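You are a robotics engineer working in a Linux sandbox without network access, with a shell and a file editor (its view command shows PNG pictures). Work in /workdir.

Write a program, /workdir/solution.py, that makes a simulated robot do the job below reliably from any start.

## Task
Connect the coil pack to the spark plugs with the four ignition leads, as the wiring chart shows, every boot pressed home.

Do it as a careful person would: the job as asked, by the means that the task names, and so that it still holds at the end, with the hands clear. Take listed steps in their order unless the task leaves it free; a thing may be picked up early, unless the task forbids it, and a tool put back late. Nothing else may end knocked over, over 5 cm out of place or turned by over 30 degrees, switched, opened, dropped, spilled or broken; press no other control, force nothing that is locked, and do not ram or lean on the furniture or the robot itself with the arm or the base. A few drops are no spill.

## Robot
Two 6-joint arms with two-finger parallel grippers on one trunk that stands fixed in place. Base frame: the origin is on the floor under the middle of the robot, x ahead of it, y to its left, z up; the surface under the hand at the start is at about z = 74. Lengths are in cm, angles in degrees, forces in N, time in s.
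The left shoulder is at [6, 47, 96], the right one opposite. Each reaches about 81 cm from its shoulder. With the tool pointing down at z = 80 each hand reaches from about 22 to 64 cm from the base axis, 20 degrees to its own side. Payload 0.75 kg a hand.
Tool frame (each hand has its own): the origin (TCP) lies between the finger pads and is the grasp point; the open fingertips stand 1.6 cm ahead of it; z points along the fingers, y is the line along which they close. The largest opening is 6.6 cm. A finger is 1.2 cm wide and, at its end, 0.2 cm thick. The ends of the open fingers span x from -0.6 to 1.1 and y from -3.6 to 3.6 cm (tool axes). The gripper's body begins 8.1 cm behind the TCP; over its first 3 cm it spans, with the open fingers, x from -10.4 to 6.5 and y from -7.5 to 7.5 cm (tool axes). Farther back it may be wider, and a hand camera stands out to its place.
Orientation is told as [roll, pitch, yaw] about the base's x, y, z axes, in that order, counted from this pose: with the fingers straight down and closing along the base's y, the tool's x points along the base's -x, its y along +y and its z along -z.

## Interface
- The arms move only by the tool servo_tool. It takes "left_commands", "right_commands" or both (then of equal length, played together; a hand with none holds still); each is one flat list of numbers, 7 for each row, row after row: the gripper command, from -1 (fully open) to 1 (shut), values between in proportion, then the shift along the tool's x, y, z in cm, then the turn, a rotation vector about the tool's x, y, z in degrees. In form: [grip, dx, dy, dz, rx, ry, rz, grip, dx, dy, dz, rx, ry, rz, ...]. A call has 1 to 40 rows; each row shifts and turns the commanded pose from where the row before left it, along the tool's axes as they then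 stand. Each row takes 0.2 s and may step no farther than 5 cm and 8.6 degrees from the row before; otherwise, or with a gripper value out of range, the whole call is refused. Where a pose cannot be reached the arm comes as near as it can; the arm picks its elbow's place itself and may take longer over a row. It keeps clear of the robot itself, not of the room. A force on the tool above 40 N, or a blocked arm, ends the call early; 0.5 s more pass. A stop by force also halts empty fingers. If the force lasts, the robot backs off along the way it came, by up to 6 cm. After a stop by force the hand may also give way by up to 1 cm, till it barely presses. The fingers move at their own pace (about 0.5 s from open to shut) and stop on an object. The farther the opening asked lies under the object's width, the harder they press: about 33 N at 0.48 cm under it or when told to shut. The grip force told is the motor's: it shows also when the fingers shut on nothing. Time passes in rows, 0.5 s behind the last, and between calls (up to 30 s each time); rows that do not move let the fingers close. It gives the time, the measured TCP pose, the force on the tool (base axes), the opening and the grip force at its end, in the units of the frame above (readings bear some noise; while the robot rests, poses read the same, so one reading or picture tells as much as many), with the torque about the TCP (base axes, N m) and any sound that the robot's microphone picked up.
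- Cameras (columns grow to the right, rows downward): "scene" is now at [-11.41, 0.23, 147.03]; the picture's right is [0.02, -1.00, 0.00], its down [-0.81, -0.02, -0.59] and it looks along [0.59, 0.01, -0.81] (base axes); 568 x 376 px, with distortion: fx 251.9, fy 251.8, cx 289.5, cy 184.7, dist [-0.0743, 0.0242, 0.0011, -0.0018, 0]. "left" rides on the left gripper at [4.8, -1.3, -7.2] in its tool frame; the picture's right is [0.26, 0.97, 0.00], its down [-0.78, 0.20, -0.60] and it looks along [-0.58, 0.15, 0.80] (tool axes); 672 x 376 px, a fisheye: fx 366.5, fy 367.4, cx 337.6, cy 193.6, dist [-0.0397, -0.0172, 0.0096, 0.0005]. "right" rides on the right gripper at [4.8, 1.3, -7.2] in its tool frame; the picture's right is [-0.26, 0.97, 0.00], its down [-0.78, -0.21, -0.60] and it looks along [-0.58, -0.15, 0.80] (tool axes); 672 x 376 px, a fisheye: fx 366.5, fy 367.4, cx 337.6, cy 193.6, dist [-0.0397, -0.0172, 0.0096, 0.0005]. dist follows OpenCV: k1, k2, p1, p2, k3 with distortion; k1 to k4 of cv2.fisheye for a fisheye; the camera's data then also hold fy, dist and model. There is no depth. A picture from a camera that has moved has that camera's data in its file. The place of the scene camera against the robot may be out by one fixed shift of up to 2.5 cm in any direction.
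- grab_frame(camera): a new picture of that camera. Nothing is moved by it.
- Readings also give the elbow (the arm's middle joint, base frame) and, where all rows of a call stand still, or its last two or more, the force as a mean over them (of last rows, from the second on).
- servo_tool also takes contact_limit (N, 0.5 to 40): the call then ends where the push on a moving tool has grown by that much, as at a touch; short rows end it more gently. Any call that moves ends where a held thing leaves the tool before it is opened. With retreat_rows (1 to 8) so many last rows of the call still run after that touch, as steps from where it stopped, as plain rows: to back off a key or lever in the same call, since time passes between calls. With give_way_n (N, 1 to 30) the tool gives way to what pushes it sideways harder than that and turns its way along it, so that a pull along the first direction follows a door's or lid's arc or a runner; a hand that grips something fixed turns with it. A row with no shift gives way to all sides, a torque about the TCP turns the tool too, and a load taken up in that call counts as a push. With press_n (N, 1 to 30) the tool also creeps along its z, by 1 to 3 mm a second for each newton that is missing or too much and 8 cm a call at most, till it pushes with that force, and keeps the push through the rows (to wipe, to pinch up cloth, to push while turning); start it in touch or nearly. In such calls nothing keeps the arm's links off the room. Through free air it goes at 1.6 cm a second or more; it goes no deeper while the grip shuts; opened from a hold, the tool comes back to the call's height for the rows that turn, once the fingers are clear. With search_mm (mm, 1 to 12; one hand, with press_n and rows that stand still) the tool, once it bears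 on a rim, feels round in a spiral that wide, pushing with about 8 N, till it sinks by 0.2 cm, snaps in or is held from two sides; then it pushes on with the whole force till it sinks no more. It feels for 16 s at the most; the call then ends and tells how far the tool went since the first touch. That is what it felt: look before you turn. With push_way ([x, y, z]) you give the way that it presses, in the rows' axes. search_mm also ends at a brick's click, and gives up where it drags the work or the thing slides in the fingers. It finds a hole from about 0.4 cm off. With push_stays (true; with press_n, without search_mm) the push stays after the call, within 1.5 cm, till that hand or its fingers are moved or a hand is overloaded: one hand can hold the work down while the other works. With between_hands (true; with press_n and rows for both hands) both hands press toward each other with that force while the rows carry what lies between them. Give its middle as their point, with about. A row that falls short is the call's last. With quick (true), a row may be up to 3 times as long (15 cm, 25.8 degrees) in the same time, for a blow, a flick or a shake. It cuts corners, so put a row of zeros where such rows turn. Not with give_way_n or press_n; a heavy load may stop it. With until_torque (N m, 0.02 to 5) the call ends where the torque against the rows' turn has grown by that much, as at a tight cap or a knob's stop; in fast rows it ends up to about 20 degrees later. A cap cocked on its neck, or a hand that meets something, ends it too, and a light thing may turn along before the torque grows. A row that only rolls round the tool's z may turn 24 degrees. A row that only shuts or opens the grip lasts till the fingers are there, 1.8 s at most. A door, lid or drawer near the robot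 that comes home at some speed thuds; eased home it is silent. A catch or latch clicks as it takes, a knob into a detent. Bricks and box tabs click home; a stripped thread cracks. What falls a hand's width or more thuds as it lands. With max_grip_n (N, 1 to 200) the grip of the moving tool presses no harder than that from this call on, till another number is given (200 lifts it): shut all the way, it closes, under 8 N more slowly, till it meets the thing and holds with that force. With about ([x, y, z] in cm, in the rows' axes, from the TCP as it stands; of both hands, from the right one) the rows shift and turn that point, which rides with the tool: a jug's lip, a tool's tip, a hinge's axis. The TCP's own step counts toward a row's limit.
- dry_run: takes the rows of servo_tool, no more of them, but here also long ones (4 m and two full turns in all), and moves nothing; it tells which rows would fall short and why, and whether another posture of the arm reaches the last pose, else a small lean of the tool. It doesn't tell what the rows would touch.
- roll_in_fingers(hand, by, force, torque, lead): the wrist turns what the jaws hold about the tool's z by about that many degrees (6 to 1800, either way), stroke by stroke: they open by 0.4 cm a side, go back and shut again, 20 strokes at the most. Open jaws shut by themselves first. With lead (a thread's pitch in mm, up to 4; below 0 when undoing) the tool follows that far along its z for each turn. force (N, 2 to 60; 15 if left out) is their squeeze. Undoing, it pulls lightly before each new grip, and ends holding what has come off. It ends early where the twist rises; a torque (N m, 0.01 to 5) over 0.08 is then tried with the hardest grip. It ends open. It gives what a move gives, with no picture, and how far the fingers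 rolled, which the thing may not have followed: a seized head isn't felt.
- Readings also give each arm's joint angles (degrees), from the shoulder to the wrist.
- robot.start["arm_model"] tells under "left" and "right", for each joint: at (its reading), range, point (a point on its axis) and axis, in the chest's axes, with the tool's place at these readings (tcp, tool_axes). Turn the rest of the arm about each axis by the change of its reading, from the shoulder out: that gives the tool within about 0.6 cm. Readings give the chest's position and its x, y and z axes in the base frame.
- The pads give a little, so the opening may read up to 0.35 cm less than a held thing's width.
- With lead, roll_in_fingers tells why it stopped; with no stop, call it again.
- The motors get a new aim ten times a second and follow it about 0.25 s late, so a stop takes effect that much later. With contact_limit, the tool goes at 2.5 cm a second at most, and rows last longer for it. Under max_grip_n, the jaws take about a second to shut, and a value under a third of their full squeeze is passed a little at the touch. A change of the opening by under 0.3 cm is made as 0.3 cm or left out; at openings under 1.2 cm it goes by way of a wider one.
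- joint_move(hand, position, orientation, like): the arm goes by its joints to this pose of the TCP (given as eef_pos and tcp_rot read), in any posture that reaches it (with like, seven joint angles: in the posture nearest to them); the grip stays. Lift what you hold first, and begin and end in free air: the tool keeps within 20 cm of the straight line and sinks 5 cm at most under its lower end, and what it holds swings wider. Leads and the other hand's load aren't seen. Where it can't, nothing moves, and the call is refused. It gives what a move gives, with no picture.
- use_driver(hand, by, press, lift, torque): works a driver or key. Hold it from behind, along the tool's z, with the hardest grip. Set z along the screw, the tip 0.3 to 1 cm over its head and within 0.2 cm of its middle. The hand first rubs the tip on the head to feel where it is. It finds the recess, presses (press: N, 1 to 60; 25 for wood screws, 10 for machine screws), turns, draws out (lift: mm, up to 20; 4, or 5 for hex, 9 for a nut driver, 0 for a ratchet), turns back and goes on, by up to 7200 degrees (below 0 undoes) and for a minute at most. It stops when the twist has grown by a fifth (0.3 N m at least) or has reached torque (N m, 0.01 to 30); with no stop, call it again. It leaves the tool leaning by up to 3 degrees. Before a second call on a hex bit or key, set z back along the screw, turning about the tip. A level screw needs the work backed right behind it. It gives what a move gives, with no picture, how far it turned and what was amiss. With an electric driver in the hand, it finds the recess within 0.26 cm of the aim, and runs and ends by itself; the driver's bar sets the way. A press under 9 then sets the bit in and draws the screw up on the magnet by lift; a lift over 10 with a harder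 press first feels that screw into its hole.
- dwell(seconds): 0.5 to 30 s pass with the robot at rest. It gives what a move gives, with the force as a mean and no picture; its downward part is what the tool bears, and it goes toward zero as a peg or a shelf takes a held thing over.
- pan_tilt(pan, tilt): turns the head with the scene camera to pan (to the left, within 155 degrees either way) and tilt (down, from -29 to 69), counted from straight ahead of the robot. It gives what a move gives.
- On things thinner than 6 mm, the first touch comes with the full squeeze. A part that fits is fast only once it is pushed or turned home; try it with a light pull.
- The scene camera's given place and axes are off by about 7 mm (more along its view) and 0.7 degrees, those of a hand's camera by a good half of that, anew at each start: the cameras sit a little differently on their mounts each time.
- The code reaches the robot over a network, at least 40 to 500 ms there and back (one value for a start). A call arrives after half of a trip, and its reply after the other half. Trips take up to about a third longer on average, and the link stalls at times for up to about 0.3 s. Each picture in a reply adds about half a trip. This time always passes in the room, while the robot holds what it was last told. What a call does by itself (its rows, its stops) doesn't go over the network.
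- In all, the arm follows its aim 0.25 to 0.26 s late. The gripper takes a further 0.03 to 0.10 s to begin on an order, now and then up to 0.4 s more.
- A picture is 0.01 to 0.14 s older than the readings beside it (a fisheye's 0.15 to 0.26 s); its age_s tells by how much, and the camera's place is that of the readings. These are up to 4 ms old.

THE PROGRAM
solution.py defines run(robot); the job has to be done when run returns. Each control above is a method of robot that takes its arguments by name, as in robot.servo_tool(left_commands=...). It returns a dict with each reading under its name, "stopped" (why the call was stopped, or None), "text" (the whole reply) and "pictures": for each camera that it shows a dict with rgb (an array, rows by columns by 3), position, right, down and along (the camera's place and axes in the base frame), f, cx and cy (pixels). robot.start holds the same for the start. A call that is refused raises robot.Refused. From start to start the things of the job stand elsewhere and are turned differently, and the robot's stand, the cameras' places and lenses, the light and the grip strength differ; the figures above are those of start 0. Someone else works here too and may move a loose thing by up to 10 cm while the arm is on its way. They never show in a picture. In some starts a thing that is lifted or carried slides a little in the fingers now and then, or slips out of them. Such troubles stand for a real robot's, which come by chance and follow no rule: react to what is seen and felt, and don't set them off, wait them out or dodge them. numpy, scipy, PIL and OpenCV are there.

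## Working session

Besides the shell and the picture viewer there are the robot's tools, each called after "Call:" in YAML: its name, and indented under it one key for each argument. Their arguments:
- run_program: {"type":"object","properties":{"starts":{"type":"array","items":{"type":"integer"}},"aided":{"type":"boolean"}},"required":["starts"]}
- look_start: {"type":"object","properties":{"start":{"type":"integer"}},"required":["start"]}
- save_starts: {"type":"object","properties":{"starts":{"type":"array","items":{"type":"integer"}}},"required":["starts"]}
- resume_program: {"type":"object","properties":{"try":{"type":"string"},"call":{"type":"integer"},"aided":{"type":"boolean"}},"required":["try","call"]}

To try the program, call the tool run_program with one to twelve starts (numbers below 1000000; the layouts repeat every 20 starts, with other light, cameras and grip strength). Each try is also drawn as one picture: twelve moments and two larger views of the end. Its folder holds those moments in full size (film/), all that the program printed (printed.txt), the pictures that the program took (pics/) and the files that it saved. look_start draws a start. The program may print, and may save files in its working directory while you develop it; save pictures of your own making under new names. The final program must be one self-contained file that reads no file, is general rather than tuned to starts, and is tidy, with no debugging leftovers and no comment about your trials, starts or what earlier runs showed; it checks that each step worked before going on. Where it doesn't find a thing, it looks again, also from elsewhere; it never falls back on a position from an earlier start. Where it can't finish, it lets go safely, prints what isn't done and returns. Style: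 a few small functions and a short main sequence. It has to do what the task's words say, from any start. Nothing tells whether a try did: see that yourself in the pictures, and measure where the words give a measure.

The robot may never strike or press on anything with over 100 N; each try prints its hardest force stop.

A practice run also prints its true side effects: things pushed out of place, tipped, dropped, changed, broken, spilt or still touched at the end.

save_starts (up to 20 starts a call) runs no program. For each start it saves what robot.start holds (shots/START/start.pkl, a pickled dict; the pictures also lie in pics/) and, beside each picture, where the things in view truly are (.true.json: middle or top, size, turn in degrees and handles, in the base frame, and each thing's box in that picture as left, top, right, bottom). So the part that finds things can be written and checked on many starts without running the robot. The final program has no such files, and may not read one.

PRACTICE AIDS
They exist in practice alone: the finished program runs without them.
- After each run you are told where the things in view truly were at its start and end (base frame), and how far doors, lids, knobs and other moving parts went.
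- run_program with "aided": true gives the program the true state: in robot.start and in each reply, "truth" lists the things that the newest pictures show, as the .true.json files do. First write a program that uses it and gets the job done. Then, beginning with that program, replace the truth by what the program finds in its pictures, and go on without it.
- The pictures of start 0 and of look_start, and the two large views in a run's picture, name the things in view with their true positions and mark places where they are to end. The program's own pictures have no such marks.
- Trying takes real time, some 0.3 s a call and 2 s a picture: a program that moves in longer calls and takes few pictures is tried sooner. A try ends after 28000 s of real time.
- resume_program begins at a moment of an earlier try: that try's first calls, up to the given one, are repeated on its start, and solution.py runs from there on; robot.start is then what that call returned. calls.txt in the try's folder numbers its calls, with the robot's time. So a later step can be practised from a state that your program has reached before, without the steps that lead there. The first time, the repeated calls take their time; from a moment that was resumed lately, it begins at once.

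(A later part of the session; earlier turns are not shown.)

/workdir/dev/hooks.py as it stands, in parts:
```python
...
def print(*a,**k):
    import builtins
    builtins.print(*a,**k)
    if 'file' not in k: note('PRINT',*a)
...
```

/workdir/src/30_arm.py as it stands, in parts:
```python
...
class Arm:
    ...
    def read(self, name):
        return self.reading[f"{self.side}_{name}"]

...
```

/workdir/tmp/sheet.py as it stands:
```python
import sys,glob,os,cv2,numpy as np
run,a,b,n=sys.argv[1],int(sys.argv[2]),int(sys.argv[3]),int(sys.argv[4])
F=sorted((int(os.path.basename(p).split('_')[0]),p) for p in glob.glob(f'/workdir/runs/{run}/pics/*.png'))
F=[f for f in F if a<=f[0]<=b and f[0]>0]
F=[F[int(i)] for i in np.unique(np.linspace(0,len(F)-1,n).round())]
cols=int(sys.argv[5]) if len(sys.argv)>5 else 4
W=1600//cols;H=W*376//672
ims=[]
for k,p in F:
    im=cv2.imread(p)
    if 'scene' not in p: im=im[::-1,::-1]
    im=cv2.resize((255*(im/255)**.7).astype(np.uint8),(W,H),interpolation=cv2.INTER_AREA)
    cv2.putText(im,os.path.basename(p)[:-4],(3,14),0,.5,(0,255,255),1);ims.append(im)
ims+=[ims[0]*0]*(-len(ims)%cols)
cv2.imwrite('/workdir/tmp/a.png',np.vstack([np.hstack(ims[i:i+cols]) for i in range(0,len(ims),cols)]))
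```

Call:
run_program:
  starts: [104,105,106,107,108,109]

```text
start 104: the program ran to its end; ended at 4869 s after 2179 calls; force stops 1, the hardest at 40 N; side effects: none; picture: runs/070_start104/film.png
truly, at the start (base frame, cm): blue ignition lead middle [57.9, 30.0, 74.6]; long black boot middle [44.9, 33.8, 75.3], turned -96.0 degrees; short grey boot middle [46.3, 28.8, 74.8], turned -96.0 degrees; blue ignition lead middle [59.2, 18.0, 74.6]; long black boot middle [45.9, 20.8, 75.3], turned -92.0 degrees; short grey boot middle [47.6, 16.0, 74.8], turned -92.0 degrees; blue ignition lead middle [57.4, -31.1, 74.8]; long black boot middle [44.3, -27.9, 75.3], turned -94.0 degrees; short grey boot middle [45.8, -32.8, 74.8], turned -93.0 degrees; blue ignition lead middle [45.3, -45.7, 74.6]; long black boot middle [32.3, -42.1, 75.3], turned -95.0 degrees; short grey boot middle [33.7, -47.0, 74.8], turned -95.0 degrees; wiring chart middle [74.1, -15.2, 87.5], turned -98.0 degrees
truly, at the end (base frame, cm): blue ignition lead middle [46.4, -6.2, 92.3]; long black boot middle [53.0, -1.5, 80.2], turned -119.0 degrees; short grey boot middle [40.5, -10.4, 80.8], turned -116.0 degrees; blue ignition lead middle [46.6, 0.6, 92.4]; long black boot middle [53.0, 5.5, 80.2], turned -160.0 degrees; short grey boot middle [40.5, -3.2, 80.8], turned 178.0 degrees; blue ignition lead middle [57.3, -33.8, 74.7]; long black boot middle [44.3, -32.4, 75.3], turned -79.0 degrees; short grey boot middle [46.7, -41.7, 74.9], turned -66.0 degrees; blue ignition lead middle [46.4, -6.7, 92.4]; long black boot middle [53.0, -8.5, 80.2], turned -20.0 degrees; short grey boot middle [40.5, -6.8, 80.8], turned -133.0 degrees
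Setback: a lead is caught in the chart, and lifting it would tip the chart over
Setback: a lead is caught in the chart, and lifting it would tip the chart over
Setback: a lead is caught in the chart, and lifting it would tip the chart over
Setback: a lead is caught in the chart, and lifting it would tip the chart over
Setback: a lead is caught in the chart, and lifting it would tip the chart over
Setback: a lead is caught in the chart, and lifting it would tip the chart over
Setback: a lead is caught in the chart, and lifting it would tip the chart over
Setback: a lead is caught in the chart, and lifting it would tip the chart over
Setback: a lead is caught in the chart, and lifting it would tip the chart over
Setback: a lead is caught in the chart, and lifting it would tip the chart over
Setback: a lead is caught in the chart, and lifting it would tip the chart over
Setback: a lead is caught in the chart, and lifting it would tip the chart over
Setback: a lead is caught in the chart, and lifting it would tip the chart over
Setback: a lead is caught in the chart, and lifting it would tip the chart over
Setback: no loose lead is in sight
Setback: a lead is caught in the chart, and lifting it would tip the chart over
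Not done: the lead from tower A to plug 4.

start 105: the program ran to its end; ended at 1355 s after 670 calls; force stops 0; side effects: none; picture: runs/070_start105/film.png
truly, at the start (base frame, cm): blue ignition lead middle [44.2, 41.0, 74.6]; long black boot middle [30.6, 41.7, 75.3], turned -83.0 degrees; short grey boot middle [33.1, 37.2, 74.8], turned -83.0 degrees; blue ignition lead middle [49.3, 33.0, 74.6]; long black boot middle [36.7, 28.1, 75.3], turned -59.0 degrees; short grey boot middle [40.8, 25.0, 74.8], turned -59.0 degrees; blue ignition lead middle [52.8, -24.7, 74.6]; long black boot middle [39.6, -21.7, 75.3], turned -92.0 degrees; short grey boot middle [41.2, -26.6, 74.8], turned -93.0 degrees; blue ignition lead middle [56.3, -39.7, 74.6]; long black boot middle [43.6, -34.7, 75.3], turned -101.0 degrees; short grey boot middle [44.5, -39.8, 74.8], turned -102.0 degrees
truly, at the end (base frame, cm): blue ignition lead middle [46.8, 6.1, 92.3]; long black boot middle [53.0, 10.5, 80.2], turned -167.0 degrees; short grey boot middle [40.5, 1.8, 80.8], turned 121.0 degrees; blue ignition lead middle [46.3, 0.3, 92.2]; long black boot middle [53.0, 3.5, 80.2], turned -113.0 degrees; short grey boot middle [40.5, -5.4, 80.8], turned -112.0 degrees; blue ignition lead middle [46.1, -2.4, 91.1]; long black boot middle [53.0, -10.5, 80.2], turned -38.0 degrees; short grey boot middle [40.5, 5.4, 80.8], turned -116.0 degrees; blue ignition lead middle [45.7, -1.2, 91.6]; long black boot middle [53.0, -3.5, 80.2], turned -13.0 degrees; short grey boot middle [40.5, -1.8, 80.8], turned -89.0 degrees

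start 106: the program ran to its end; ended at 1606 s after 770 calls; force stops 0; side effects: none; picture: runs/070_start106/film.png
truly, at the start (base frame, cm): blue ignition lead middle [41.4, 31.1, 74.6]; long black boot middle [27.9, 30.8, 75.3], turned -78.0 degrees; short grey boot middle [30.7, 26.5, 74.8], turned -79.0 degrees; blue ignition lead middle [46.0, 19.4, 74.6]; long black boot middle [32.8, 22.2, 75.3], turned -91.0 degrees; short grey boot middle [34.5, 17.3, 74.8], turned -92.0 degrees; blue ignition lead middle [37.7, -32.8, 75.0]; long black boot middle [25.0, -27.9, 75.2], turned -101.0 degrees; short grey boot middle [26.2, -32.1, 74.9], turned -106.0 degrees; blue ignition lead middle [42.1, -38.0, 74.8]; long black boot middle [31.0, -45.7, 75.3], turned -46.0 degrees; short grey boot middle [35.4, -47.4, 74.8], turned -48.0 degrees; wiring chart middle [67.7, 3.9, 87.3], turned -83.0 degrees
truly, at the end (base frame, cm): blue ignition lead middle [36.8, -5.0, 92.1]; long black boot middle [43.0, -1.5, 80.2], turned -124.0 degrees; short grey boot middle [30.5, -10.4, 80.8], turned -96.0 degrees; blue ignition lead middle [36.7, 1.0, 92.1]; long black boot middle [43.0, 5.5, 80.2], turned 161.0 degrees; short grey boot middle [30.5, -3.2, 80.8], turned 103.0 degrees; blue ignition lead middle [35.8, -7.2, 90.4]; long black boot middle [43.0, -15.5, 80.2], turned 18.0 degrees; short grey boot middle [30.5, 0.3, 80.8], turned -122.0 degrees; blue ignition lead middle [37.0, -5.9, 91.9]; long black boot middle [43.0, -8.5, 80.2], turned -90.0 degrees; short grey boot middle [30.5, -6.8, 80.8], turned 161.0 degrees

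start 107: the program ran to its end; ended at 1408 s after 681 calls; force stops 0; side effects: none; picture: runs/070_start107/film.png
truly, at the start (base frame, cm): blue ignition lead middle [47.7, 41.2, 74.6]; long black boot middle [34.2, 40.5, 75.3], turned -77.0 degrees; short grey boot middle [37.1, 36.2, 74.8], turned -77.0 degrees; blue ignition lead middle [44.7, 27.0, 74.6]; long black boot middle [31.3, 29.4, 75.3], turned -90.0 degrees; short grey boot middle [33.2, 24.6, 74.8], turned -90.0 degrees; blue ignition lead middle [45.5, -24.6, 74.6]; long black boot middle [32.3, -22.0, 75.3], turned -90.0 degrees; short grey boot middle [33.9, -27.0, 74.8], turned -90.0 degrees; blue ignition lead middle [48.1, -34.3, 74.6]; long black boot middle [34.5, -34.8, 75.3], turned -78.0 degrees; short grey boot middle [37.5, -38.9, 74.8], turned -79.0 degrees; wiring chart middle [67.8, -1.9, 87.3], turned -101.0 degrees
truly, at the end (base frame, cm): blue ignition lead middle [36.2, 5.0, 92.0]; long black boot middle [43.0, 8.5, 80.2], turned -72.0 degrees; short grey boot middle [30.5, -0.4, 80.8], turned -60.0 degrees; blue ignition lead middle [36.7, 11.3, 92.0]; long black boot middle [43.0, 15.5, 80.2], turned 151.0 degrees; short grey boot middle [30.5, 6.8, 80.8], turned 87.0 degrees; blue ignition lead middle [35.9, 4.4, 91.6]; long black boot middle [43.0, 1.5, 80.2], turned 26.0 degrees; short grey boot middle [30.5, 3.2, 80.8], turned 41.0 degrees; blue ignition lead middle [36.1, 2.6, 90.8]; long black boot middle [43.0, -5.5, 80.2], turned 25.0 degrees; short grey boot middle [30.5, 10.3, 80.8], turned -82.0 degrees

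start 108: the program ran to its end; ended at 1672 s after 932 calls; force stops 1, the hardest at 44 N; side effects: none; picture: runs/070_start108/film.png
truly, at the start (base frame, cm): blue ignition lead middle [39.5, 50.8, 74.6]; long black boot middle [27.2, 45.0, 75.3], turned -55.0 degrees; short grey boot middle [31.5, 42.2, 74.8], turned -55.0 degrees; blue ignition lead middle [47.3, 26.5, 74.6]; long black boot middle [34.5, 30.8, 75.3], turned -98.0 degrees; short grey boot middle [35.5, 25.7, 74.8], turned -99.0 degrees; blue ignition lead middle [41.9, -21.4, 74.6]; long black boot middle [28.7, -18.1, 75.3], turned -94.0 degrees; short grey boot middle [30.3, -23.0, 74.8], turned -94.0 degrees; blue ignition lead middle [36.3, -40.0, 74.6]; long black boot middle [25.7, -31.5, 75.3], turned -119.0 degrees; short grey boot middle [25.1, -36.6, 74.8], turned -119.0 degrees; wiring chart middle [69.7, 9.9, 87.3], turned -91.0 degrees
truly, at the end (base frame, cm): blue ignition lead middle [41.3, 10.4, 90.6]; long black boot middle [48.0, 15.5, 80.2], turned -160.0 degrees; short grey boot middle [35.5, 6.8, 80.8], turned -96.0 degrees; blue ignition lead middle [41.3, 5.0, 91.7]; long black boot middle [48.0, 8.5, 80.2], turned -71.0 degrees; short grey boot middle [35.5, -0.4, 80.8], turned -50.0 degrees; blue ignition lead middle [41.2, 2.6, 90.5]; long black boot middle [48.0, -5.5, 80.2], turned 12.0 degrees; short grey boot middle [35.5, 10.4, 80.8], turned -44.0 degrees; blue ignition lead middle [41.3, 4.1, 91.7]; long black boot middle [48.0, 1.5, 80.2], turned -15.0 degrees; short grey boot middle [35.5, 3.2, 80.8], turned -106.0 degrees
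Setback: the left arm was stopped (stopped in row 7 (left hand): the force on the tool passed its limit at 44 N (the readings are from after the stop); the commanded pose is now the measured one)

start 109: the program ran to its end; ended at 1667 s after 738 calls; force stops 0; side effects: none; picture: runs/070_start109/film.png
truly, at the start (base frame, cm): blue ignition lead middle [52.2, 29.9, 74.6]; long black boot middle [40.9, 37.4, 75.3], turned -114.0 degrees; short grey boot middle [40.7, 32.3, 74.8], turned -114.0 degrees; blue ignition lead middle [60.6, 22.0, 74.6]; long black boot middle [47.0, 21.4, 75.3], turned -77.0 degrees; short grey boot middle [49.9, 17.1, 74.8], turned -78.0 degrees; blue ignition lead middle [58.2, -30.3, 74.6]; long black boot middle [44.6, -30.3, 75.3], turned -80.0 degrees; short grey boot middle [47.3, -34.7, 74.8], turned -80.0 degrees; blue ignition lead middle [53.4, -39.4, 74.6]; long black boot middle [39.9, -38.6, 75.3], turned -84.0 degrees; short grey boot middle [42.3, -43.1, 74.8], turned -84.0 degrees
truly, at the end (base frame, cm): blue ignition lead middle [46.3, -4.7, 92.2]; long black boot middle [53.0, -1.5, 80.2], turned -113.0 degrees; short grey boot middle [40.5, -10.4, 80.8], turned -109.0 degrees; blue ignition lead middle [46.8, 1.1, 92.3]; long black boot middle [53.0, 5.5, 80.2], turned -159.0 degrees; short grey boot middle [40.5, -3.2, 80.8], turned 123.0 degrees; blue ignition lead middle [46.0, -7.5, 91.1]; long black boot middle [53.0, -15.5, 80.2], turned -38.0 degrees; short grey boot middle [40.5, 0.4, 80.8], turned -142.0 degrees; blue ignition lead middle [45.8, -6.2, 91.8]; long black boot middle [53.0, -8.5, 80.2], turned -7.0 degrees; short grey boot middle [40.5, -6.8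, 80.9], turned -102.0 degrees
```

```bash
cd /workdir && cat > tmp/ends.py <<'EOF'
import sys,glob,cv2,numpy as np
ims=[]
for r in sorted(sum((glob.glob(f'/workdir/runs/{n}_start*') for n in sys.argv[1:]),[])):
    F=sorted(glob.glob(r+'/film/*.png'));P=sorted(glob.glob(r+'/pics/0[01]?_scene.png'))
    for p in (P[1],F[-1]):
        im=cv2.imread(p);im=cv2.resize(im,(568,376))[40:240,140:440];cv2.putText(im,r.split('start')[-1],(3,14),0,.5,(0,255,255),1);ims.append(im)
ims+=[ims[0]*0]*(-len(ims)%6)
cv2.imwrite('/workdir/tmp/a.png',np.vstack([np.hstack(ims[i:i+6]) for i in range(0,len(ims),6)]))
EOF
python tmp/ends.py 066 070; grep -v 'servo_tool\|grab_frame' runs/070_start108/calls.txt | sed 's/ s joint_move//' | tr '\n' ';'; echo;  grep -v 'servo_tool\|grab_frame' runs/070_start104/calls.txt | sed 's/ s joint_move//' | tr '\n' ';' | cut -c1-1500
```

```text
1 0.9;3 3.8;5 7.5 s pan_tilt;117 233.5;184 344.7;263 502.6;332 628.1;411 799.4;456 878.8;457 879.5;458 880.3;459 881.1;461 884.4;465 896.5;541 1013.6;575 1046.4;609 1081.1;643 1114.8;678 1155.1;761 1330.2;830 1468.8;909 1619.3;929 1669.2;930 1670.0;931 1670.8;932 1671.5;
1 1.0;3 5.0;5 8.8 s pan_tilt;124 276.6;203 422.1;294 615.7 s dwell;300 624.7 s dwell;306 634.0 s dwell;312 643.0 s dwell;318 656.6 s dwell;324 665.5 s dwell;329 673.3 s dwell;331 683.0 s dwell;336 689.8 s dwell;341 702.5 s dwell;346 715.1 s dwell;351 728.1 s dwell;356 740.9 s dwell;357 742.0;458 948.4 s dwell;464 957.5 s dwell;470 966.8 s dwell;476 976.0 s dwell;482 985.2 s dwell;488 994.1 s dwell;493 1006.7 s dwell;498 1019.6 s dwell;503 1032.3 s dwell;508 1045.3 s dwell;513 1058.0 s dwell;518 1070.8 s dwell;519 1071.8;622 1292.6 s dwell;628 1302.2 s dwell;634 1311.4 s dwell;640 1321.0 s dwell;646 1330.3 s dwell;652 1339.2 s dwell;657 1352.1 s dwell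;662 1364.8 s dwell;667 1377.5 s dwell;672 1390.6 s dwell;677 1403.3 s dwell;682 1416.4 s dwell;683 1417.4;768 1617.6;840 1767.2;926 1971.0;1006 2141.7;1087 2326.3;1164 2489.9;1224 2618.6;1225 2619.6;1226 2620.6;1228 2625.7;1286 2758.8;1287 2759.8;1288 2760.8;1290 2767.6;1348 2914.9;1349 2915.9;1350 2916.9;1352 2921.7;1410 3059.0;1411 3060.0;1412 3061.0;1414 3066.0;1472 3198.0;1473 3199.0;1474 3200.0;1476 3204.7;1534 3333.0;1535 3334.0;1536 3335.1;1538 3339.8;1596 3486.7;1597 3487.7;1598 3488.7;1600 3493.8;1658 3635.7;1659 3636.7;1660 3637.7;1662 3642.6;1720 3768.4;1721 3769.4;1722 3770.4;1724 3775.2;1782 3911.5;1783 3912.5;1784 3913.4;1786 3921.8;1845 4067.5;1846 4068.5;1847 4069.6;1849 4074.6;1907 4213.0;1908 4214.0;1909 4215.1;1911 4220.1;1970 4366.5;1971 4367.5;1972 4368.5;1974 4373.2;2032 4508.2;2033 4509.2;2034 4510.2;2036 4
```

View /workdir/tmp/a.png

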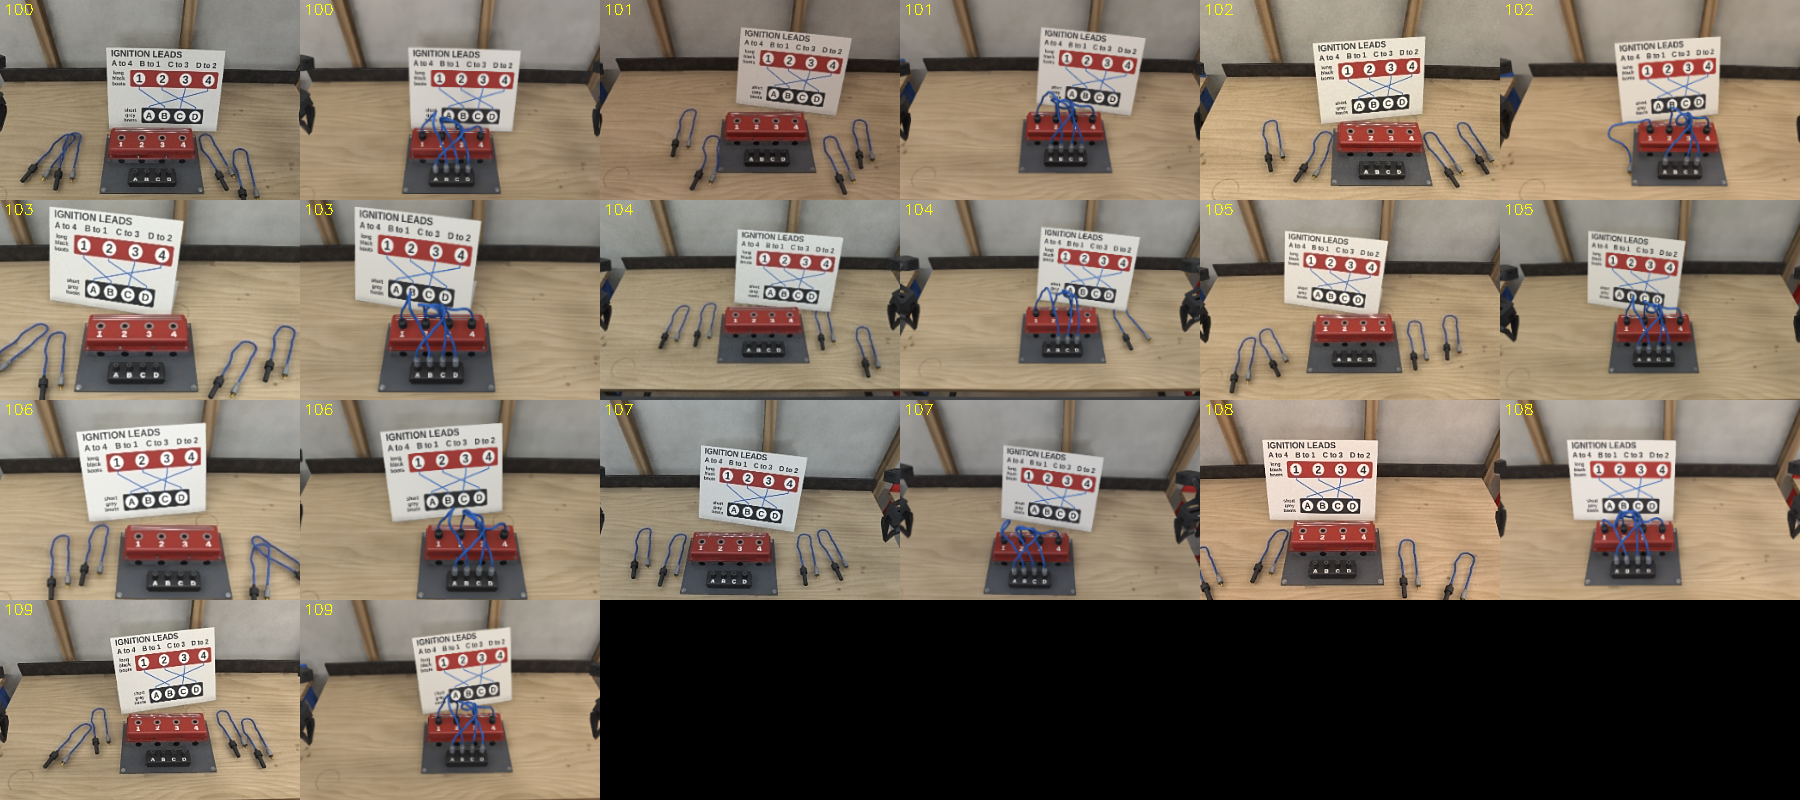

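```bash
cd /workdir && sed -n '436,466p' runs/070_start108/calls.txt | sed 's/ s servo_tool//' | tr '\n' ';'; python tmp/sheet.py 070_start108 480 745 28
```

```text
436 854.1;437 861.4;438 862.2;439 862.2 s grab_frame;440 863.6;441 864.3;442 865.1;443 866.0;444 866.8;445 867.6;446 868.3;447 869.1;448 869.8;449 870.6;450 871.4;451 872.1;452 872.9;453 874.0;454 875.4;455 878.0;456 878.8 s joint_move;457 879.5 s joint_move;458 880.3 s joint_move;459 881.1 s joint_move;460 883.6;461 884.4 s joint_move;462 885.5;463 889.1;464 895.7;465 896.5 s joint_move;466 901.6;
```

View /workdir/tmp/a.png

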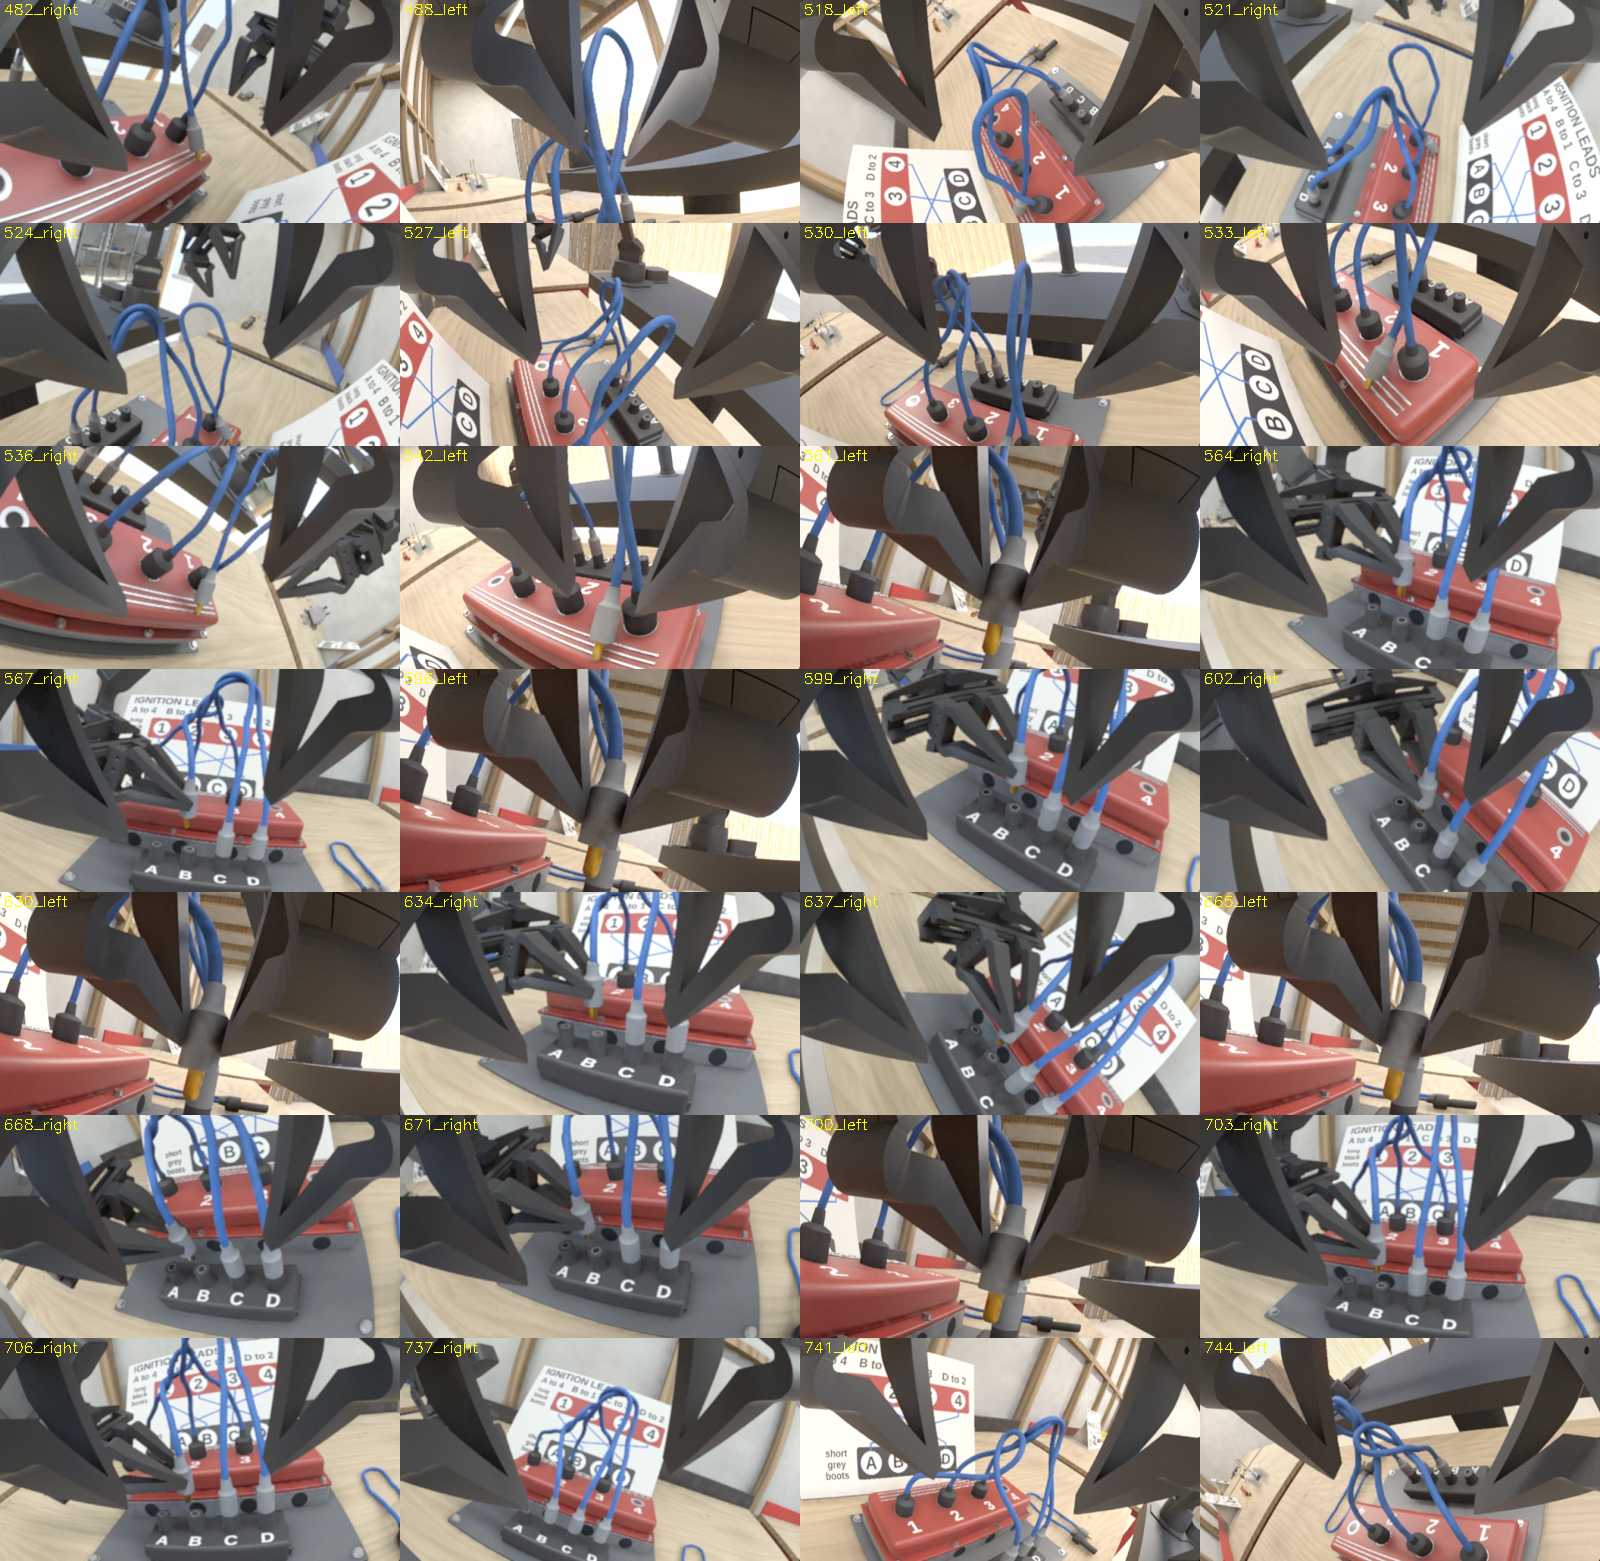

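```bash
cd /workdir && python - <<'EOF'
import glob,re,numpy as np
np.set_printoptions(precision=1,suppress=True)
def vec(s): return np.array([float(x) for x in s.split()])
rows=[]
for f in sorted(glob.glob('runs/0[3-6]*/notes.txt')):
    steps=re.split(r'(?=#\d+ t\d+ c\d+ STEP)',open(f).read())
    for s in steps:
        if 'pressed black' not in s or 'carried' not in s: continue
        w=re.search(r'STEP (\d)',s).group(1)
        car=re.search(r'carried head (-?\d+) pitch (-?\d+) q\[([^\]]*)\]',s)
        ho=re.search(r'hoisted \[([^\]]*)\] \[([^\]]*)\] head (-?\d+) pitch (-?\d+) q\[([^\]]*)\]',s)
        rt=re.findall(r'route (\w+) \d+ clear \[[^\]]*\] ease \S+ strain (\S+) top (\d+) roll (\S+) (\S+)',s[s.find('hoisted'):s.find('carried')])
        m=re.search(r'inspected '+w+r' \d+ \[black \[([^\]]*)\].*?-> grey \[([^\]]*)\] \[([^\]]*)\]',s)
        if not(m and car and ho and rt): continue
        d=vec(m.group(2))-vec(m.group(3))*3-vec(m.group(1));h=np.radians(float(car.group(1)))
        fw=np.array([np.cos(h),np.sin(h)]);ty=np.array([-fw[1],fw[0]])
        rows.append((w,rt[-1][0],d[:2]@ty,d[:2]@fw,f.split('/')[1],car.group(1),rt[-1][2:],vec(ho.group(5)),vec(car.group(3)),d[2]))
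rows.sort(key=lambda r:(r[1],r[0],r[2]))
for r in rows: print(r[0],r[1][0],'ty %.1f fw %.1f z %.0f'%(r[2],r[3],r[9]),r[4][:3]+'/'+r[4][9:],'head',r[5],*r[6],r[7][3:].astype(int),r[8][3:].astype(int))
EOF
```

```text
1 l ty -4.0 fw 0.9 z 8 058/51 head -70 100 -0.8 0.0 [16 90 52] [ 78  28 -98]
1 l ty -4.0 fw 1.1 z 8 050/31 head -75 100 -0.6 0.0 [16 91 52] [ 74  33 -98]
1 l ty -3.8 fw 0.4 z 8 050/27 head -121 100 -0.7 0.0 [ 4 91 20] [  60   84 -123]
1 l ty -3.8 fw 0.9 z 8 058/34 head -115 100 -0.5 -0.0 [-1 85 -8] [  70   79 -122]
1 l ty -3.8 fw 0.8 z 8 035/0 head -121 100 -0.5 -0.0 [ 2 97  4] [  56   79 -114]
1 l ty -3.8 fw 1.1 z 8 050/26 head -75 100 -0.8 -0.0 [ 4 89 34] [ 112   40 -135]
1 l ty -3.7 fw 1.0 z 8 035/6 head -75 100 -0.9 -0.0 [ 5 84 38] [ 112   40 -136]
1 l ty -3.7 fw 1.1 z 8 050/20 head -115 100 -0.6 -0.0 [ 0 86 -2] [  70   80 -122]
1 l ty -3.7 fw 0.9 z 8 050/32 head -75 101 -0.7 -0.0 [ 2 87 13] [  95   47 -123]
1 l ty -3.6 fw 1.0 z 8 058/37 head -70 101 -0.8 0.0 [ 16 102  51] [ 72  36 -98]
1 l ty -3.6 fw 1.4 z 8 058/38 head -70 100 -0.8 -0.0 [ 7 90 34] [  99   32 -120]
1 l ty -3.5 fw 1.6 z 8 035/4 head -80 100 -0.7 -0.0 [11 98 23] [  90   47 -116]
1 l ty -3.5 fw 1.7 z 8 035/9 head -80 100 -0.6 -0.0 [11 95 34] [  88   47 -114]
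1 l ty -3.3 fw 1.0 z 8 050/33 head -85 100 -0.6 -0.0 [14 92 -5] [  87   59 -128]
1 l ty -2.5 fw 1.4 z 8 035/19 head -121 100 -0.6 -0.0 [-1 91 -6] [  60   83 -122]
1 l ty 2.4 fw 1.5 z 7 058/35 head -75 100 -0.7 -0.0 [ 2 92  9] [  91   42 -121]
1 l ty 2.4 fw 1.3 z 7 058/25 head -70 101 -0.8 0.0 [ 6 86 54] [ 101   43 -126]
2 l ty -3.9 fw 0.7 z 8 050/27 head 26 100 -0.1 0.2 [ 8 96 26] [-58  74 111]
2 l ty -3.9 fw 1.1 z 8 058/38 head -25 100 0.0 0.3 [11 95 35] [-68  28  85]
2 l ty -3.9 fw 0.6 z 8 058/25 head -20 101 -0.0 0.3 [ 3 90 14] [-92  27 108]
2 l ty -3.9 fw 0.3 z 8 035/4 head -20 101 0.0 0.3 [  2 103  11] [-79  30  96]
2 l ty -3.8 fw 0.4 z 8 035/6 head -20 102 0.0 0.3 [ 7 93 34] [-87  37 111]
2 l ty -3.8 fw 0.9 z 8 035/13 head -20 102 0.0 0.4 [  5 102  17] [-85  25 104]
2 l ty -3.8 fw 1.1 z 8 058/51 head -25 101 0.0 0.1 [ 12 101  37] [-65  29  82]
2 l ty -3.8 fw 0.4 z 8 050/31 head -25 100 -0.0 0.2 [  7 105  23] [-67  28  84]
2 l ty -3.8 fw 0.7 z 8 050/32 head -20 100 0.0 0.2 [ 7 89 38] [-92  27 109]
2 l ty -3.8 fw 0.9 z 8 058/35 head -20 102 0.0 0.4 [ 0 97  1] [-76  29  96]
2 l ty -3.7 fw 0.7 z 8 035/9 head -24 102 0.0 0.3 [ -2 106  -7] [-54  28  68]
2 l ty -3.7 fw 0.8 z 8 050/33 head -20 101 0.0 0.5 [  6 103  18] [-85  25 104]
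2 l ty -3.6 fw 1.0 z 8 050/26 head -20 102 0.0 0.4 [ 7 88 36] [-87  37 111]
2 l ty -3.6 fw 0.9 z 8 050/20 head 16 105 -0.0 0.5 [-16  79 -90] [-59  70 105]
2 l ty -3.0 fw 2.3 z 8 035/0 head -4 100 -0.2 -0.0 [16 81 26] [-80  51 114]
2 l ty -2.7 fw 0.8 z 8 035/19 head 25 104 -0.0 0.5 [-2 96 -6] [-58  75 111]
2 l ty -2.6 fw 1.6 z 8 058/34 head -20 100 0.0 0.2 [ 4 90 18] [-97  36 122]
2 l ty 4.0 fw 0.3 z 8 058/37 head -5 100 0.0 0.6 [-6 99 -4] [-78  44 104]
3 r ty -4.5 fw 0.9 z 8 035/19 head 106 105 -0.0 0.6 [13 96 31] [ 56  59 -93]
3 r ty -4.1 fw 1.6 z 8 058/35 head 101 101 -0.1 0.2 [ -3 104  -7] [ 55  61 -92]
3 r ty -3.9 fw 0.7 z 8 050/32 head 76 101 -0.0 0.4 [  8 101  21] [ 56  38 -79]
3 r ty -3.9 fw 1.0 z 8 050/27 head 106 100 -0.0 0.5 [ 12 104  34] [ 55  59 -91]
3 r ty -3.9 fw 0.5 z 8 035/6 head 121 100 -0.0 0.6 [16 99 18] [  52   79 -107]
3 r ty -3.9 fw -0.0 z 8 050/26 head 71 101 -0.0 0.5 [20 72 71] [ 76  27 -97]
3 r ty -3.9 fw 0.5 z 8 035/4 head 91 101 -0.1 0.1 [  4 100  10] [ 56  57 -92]
3 r ty -3.9 fw 0.5 z 8 035/0 head 111 105 0.0 0.6 [13 96 32] [  56   66 -100]
3 r ty -3.9 fw 0.7 z 8 058/34 head 111 102 0.0 0.6 [ 8 99 19] [  56   65 -100]
3 r ty -3.8 fw -0.0 z 8 058/38 head 111 102 0.0 0.6 [17 96 33] [  54   73 -102]
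3 r ty -3.8 fw 0.6 z 8 035/13 head 76 100 -0.0 0.5 [ 14 102  38] [ 55  32 -74]
3 r ty -3.8 fw 0.8 z 8 035/9 head 71 100 -0.1 0.3 [  2 108   5] [ 61  36 -85]
3 r ty -3.7 fw 0.9 z 8 058/37 head 65 101 -0.1 0.4 [ 14 101  35] [ 54  28 -70]
3 r ty -3.7 fw 0.4 z 8 058/25 head 76 100 -0.0 0.3 [  9 106  24] [ 54  40 -76]
3 r ty -3.7 fw 1.0 z 8 050/33 head 75 104 -0.0 0.6 [ 14 102  38] [ 55  32 -73]
3 r ty -3.7 fw 0.7 z 8 050/20 head 111 104 0.0 0.5 [13 95 33] [  55   65 -100]
3 r ty -3.7 fw 1.8 z 8 058/51 head 95 103 -0.2 0.5 [  5 108  51] [  65   58 -105]
3 r ty 12.5 fw 1.8 z 5 050/31 head 106 101 -0.2 0.5 [  7 105  48] [  59   69 -105]
4 r ty -6.2 fw -0.5 z 6 035/19 head 75 101 0.0 0.4 [ 9 94 -2] [ 113   41 -138]
4 r ty -4.4 fw 0.7 z 7 035/0 head 110 102 0.0 0.5 [ 3 88 23] [  73   75 -123]
4 r ty -3.9 fw 0.6 z 8 058/34 head 110 101 -0.0 0.6 [ 4 84 41] [  73   74 -123]
4 r ty -3.8 fw 0.1 z 8 058/25 head 65 100 0.0 0.5 [ 7 91 31] [ 108   37 -129]
4 r ty -3.8 fw 0.8 z 8 050/32 head 60 100 0.0 0.7 [16 91 55] [ 81  24 -99]
4 r ty -3.8 fw 0.5 z 8 058/51 head 111 100 -0.0 0.5 [-1 96 -3] [  57   77 -113]
4 r ty -3.8 fw -0.1 z 8 058/35 head 65 100 0.0 0.8 [ 5 98  9] [ 118   37 -139]
4 r ty -3.8 fw 0.9 z 8 050/27 head 111 102 -0.0 0.4 [ 2 94  8] [  68   69 -113]
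4 r ty -3.8 fw 0.8 z 8 050/31 head 111 101 0.0 0.6 [-1 96 -3] [  57   76 -114]
4 r ty -3.8 fw 1.0 z 8 050/33 head 65 100 -0.0 0.5 [ 8 98 40] [ 107   26 -123]
4 r ty -3.7 fw 1.1 z 8 058/37 head 55 100 -0.0 0.4 [  0 100  -1] [ 112   23 -126]
4 r ty -3.7 fw 0.6 z 8 050/26 head 116 103 0.0 0.6 [ 8 96 25] [  56   77 -117]
4 r ty -3.7 fw 1.0 z 8 050/20 head 111 103 -0.0 0.4 [ 3 88 23] [  73   75 -122]
4 r ty -3.6 fw 0.4 z 7 035/9 head 65 100 -0.0 0.6 [ 5 96  8] [ 104   43 -131]
4 r ty -3.6 fw 1.0 z 8 035/13 head 65 100 -0.0 0.5 [ 8 98 40] [ 108   27 -124]
4 r ty -1.1 fw 1.8 z 7 058/38 head 80 102 -0.2 0.6 [-12  97  11] [  84   50 -121]
```

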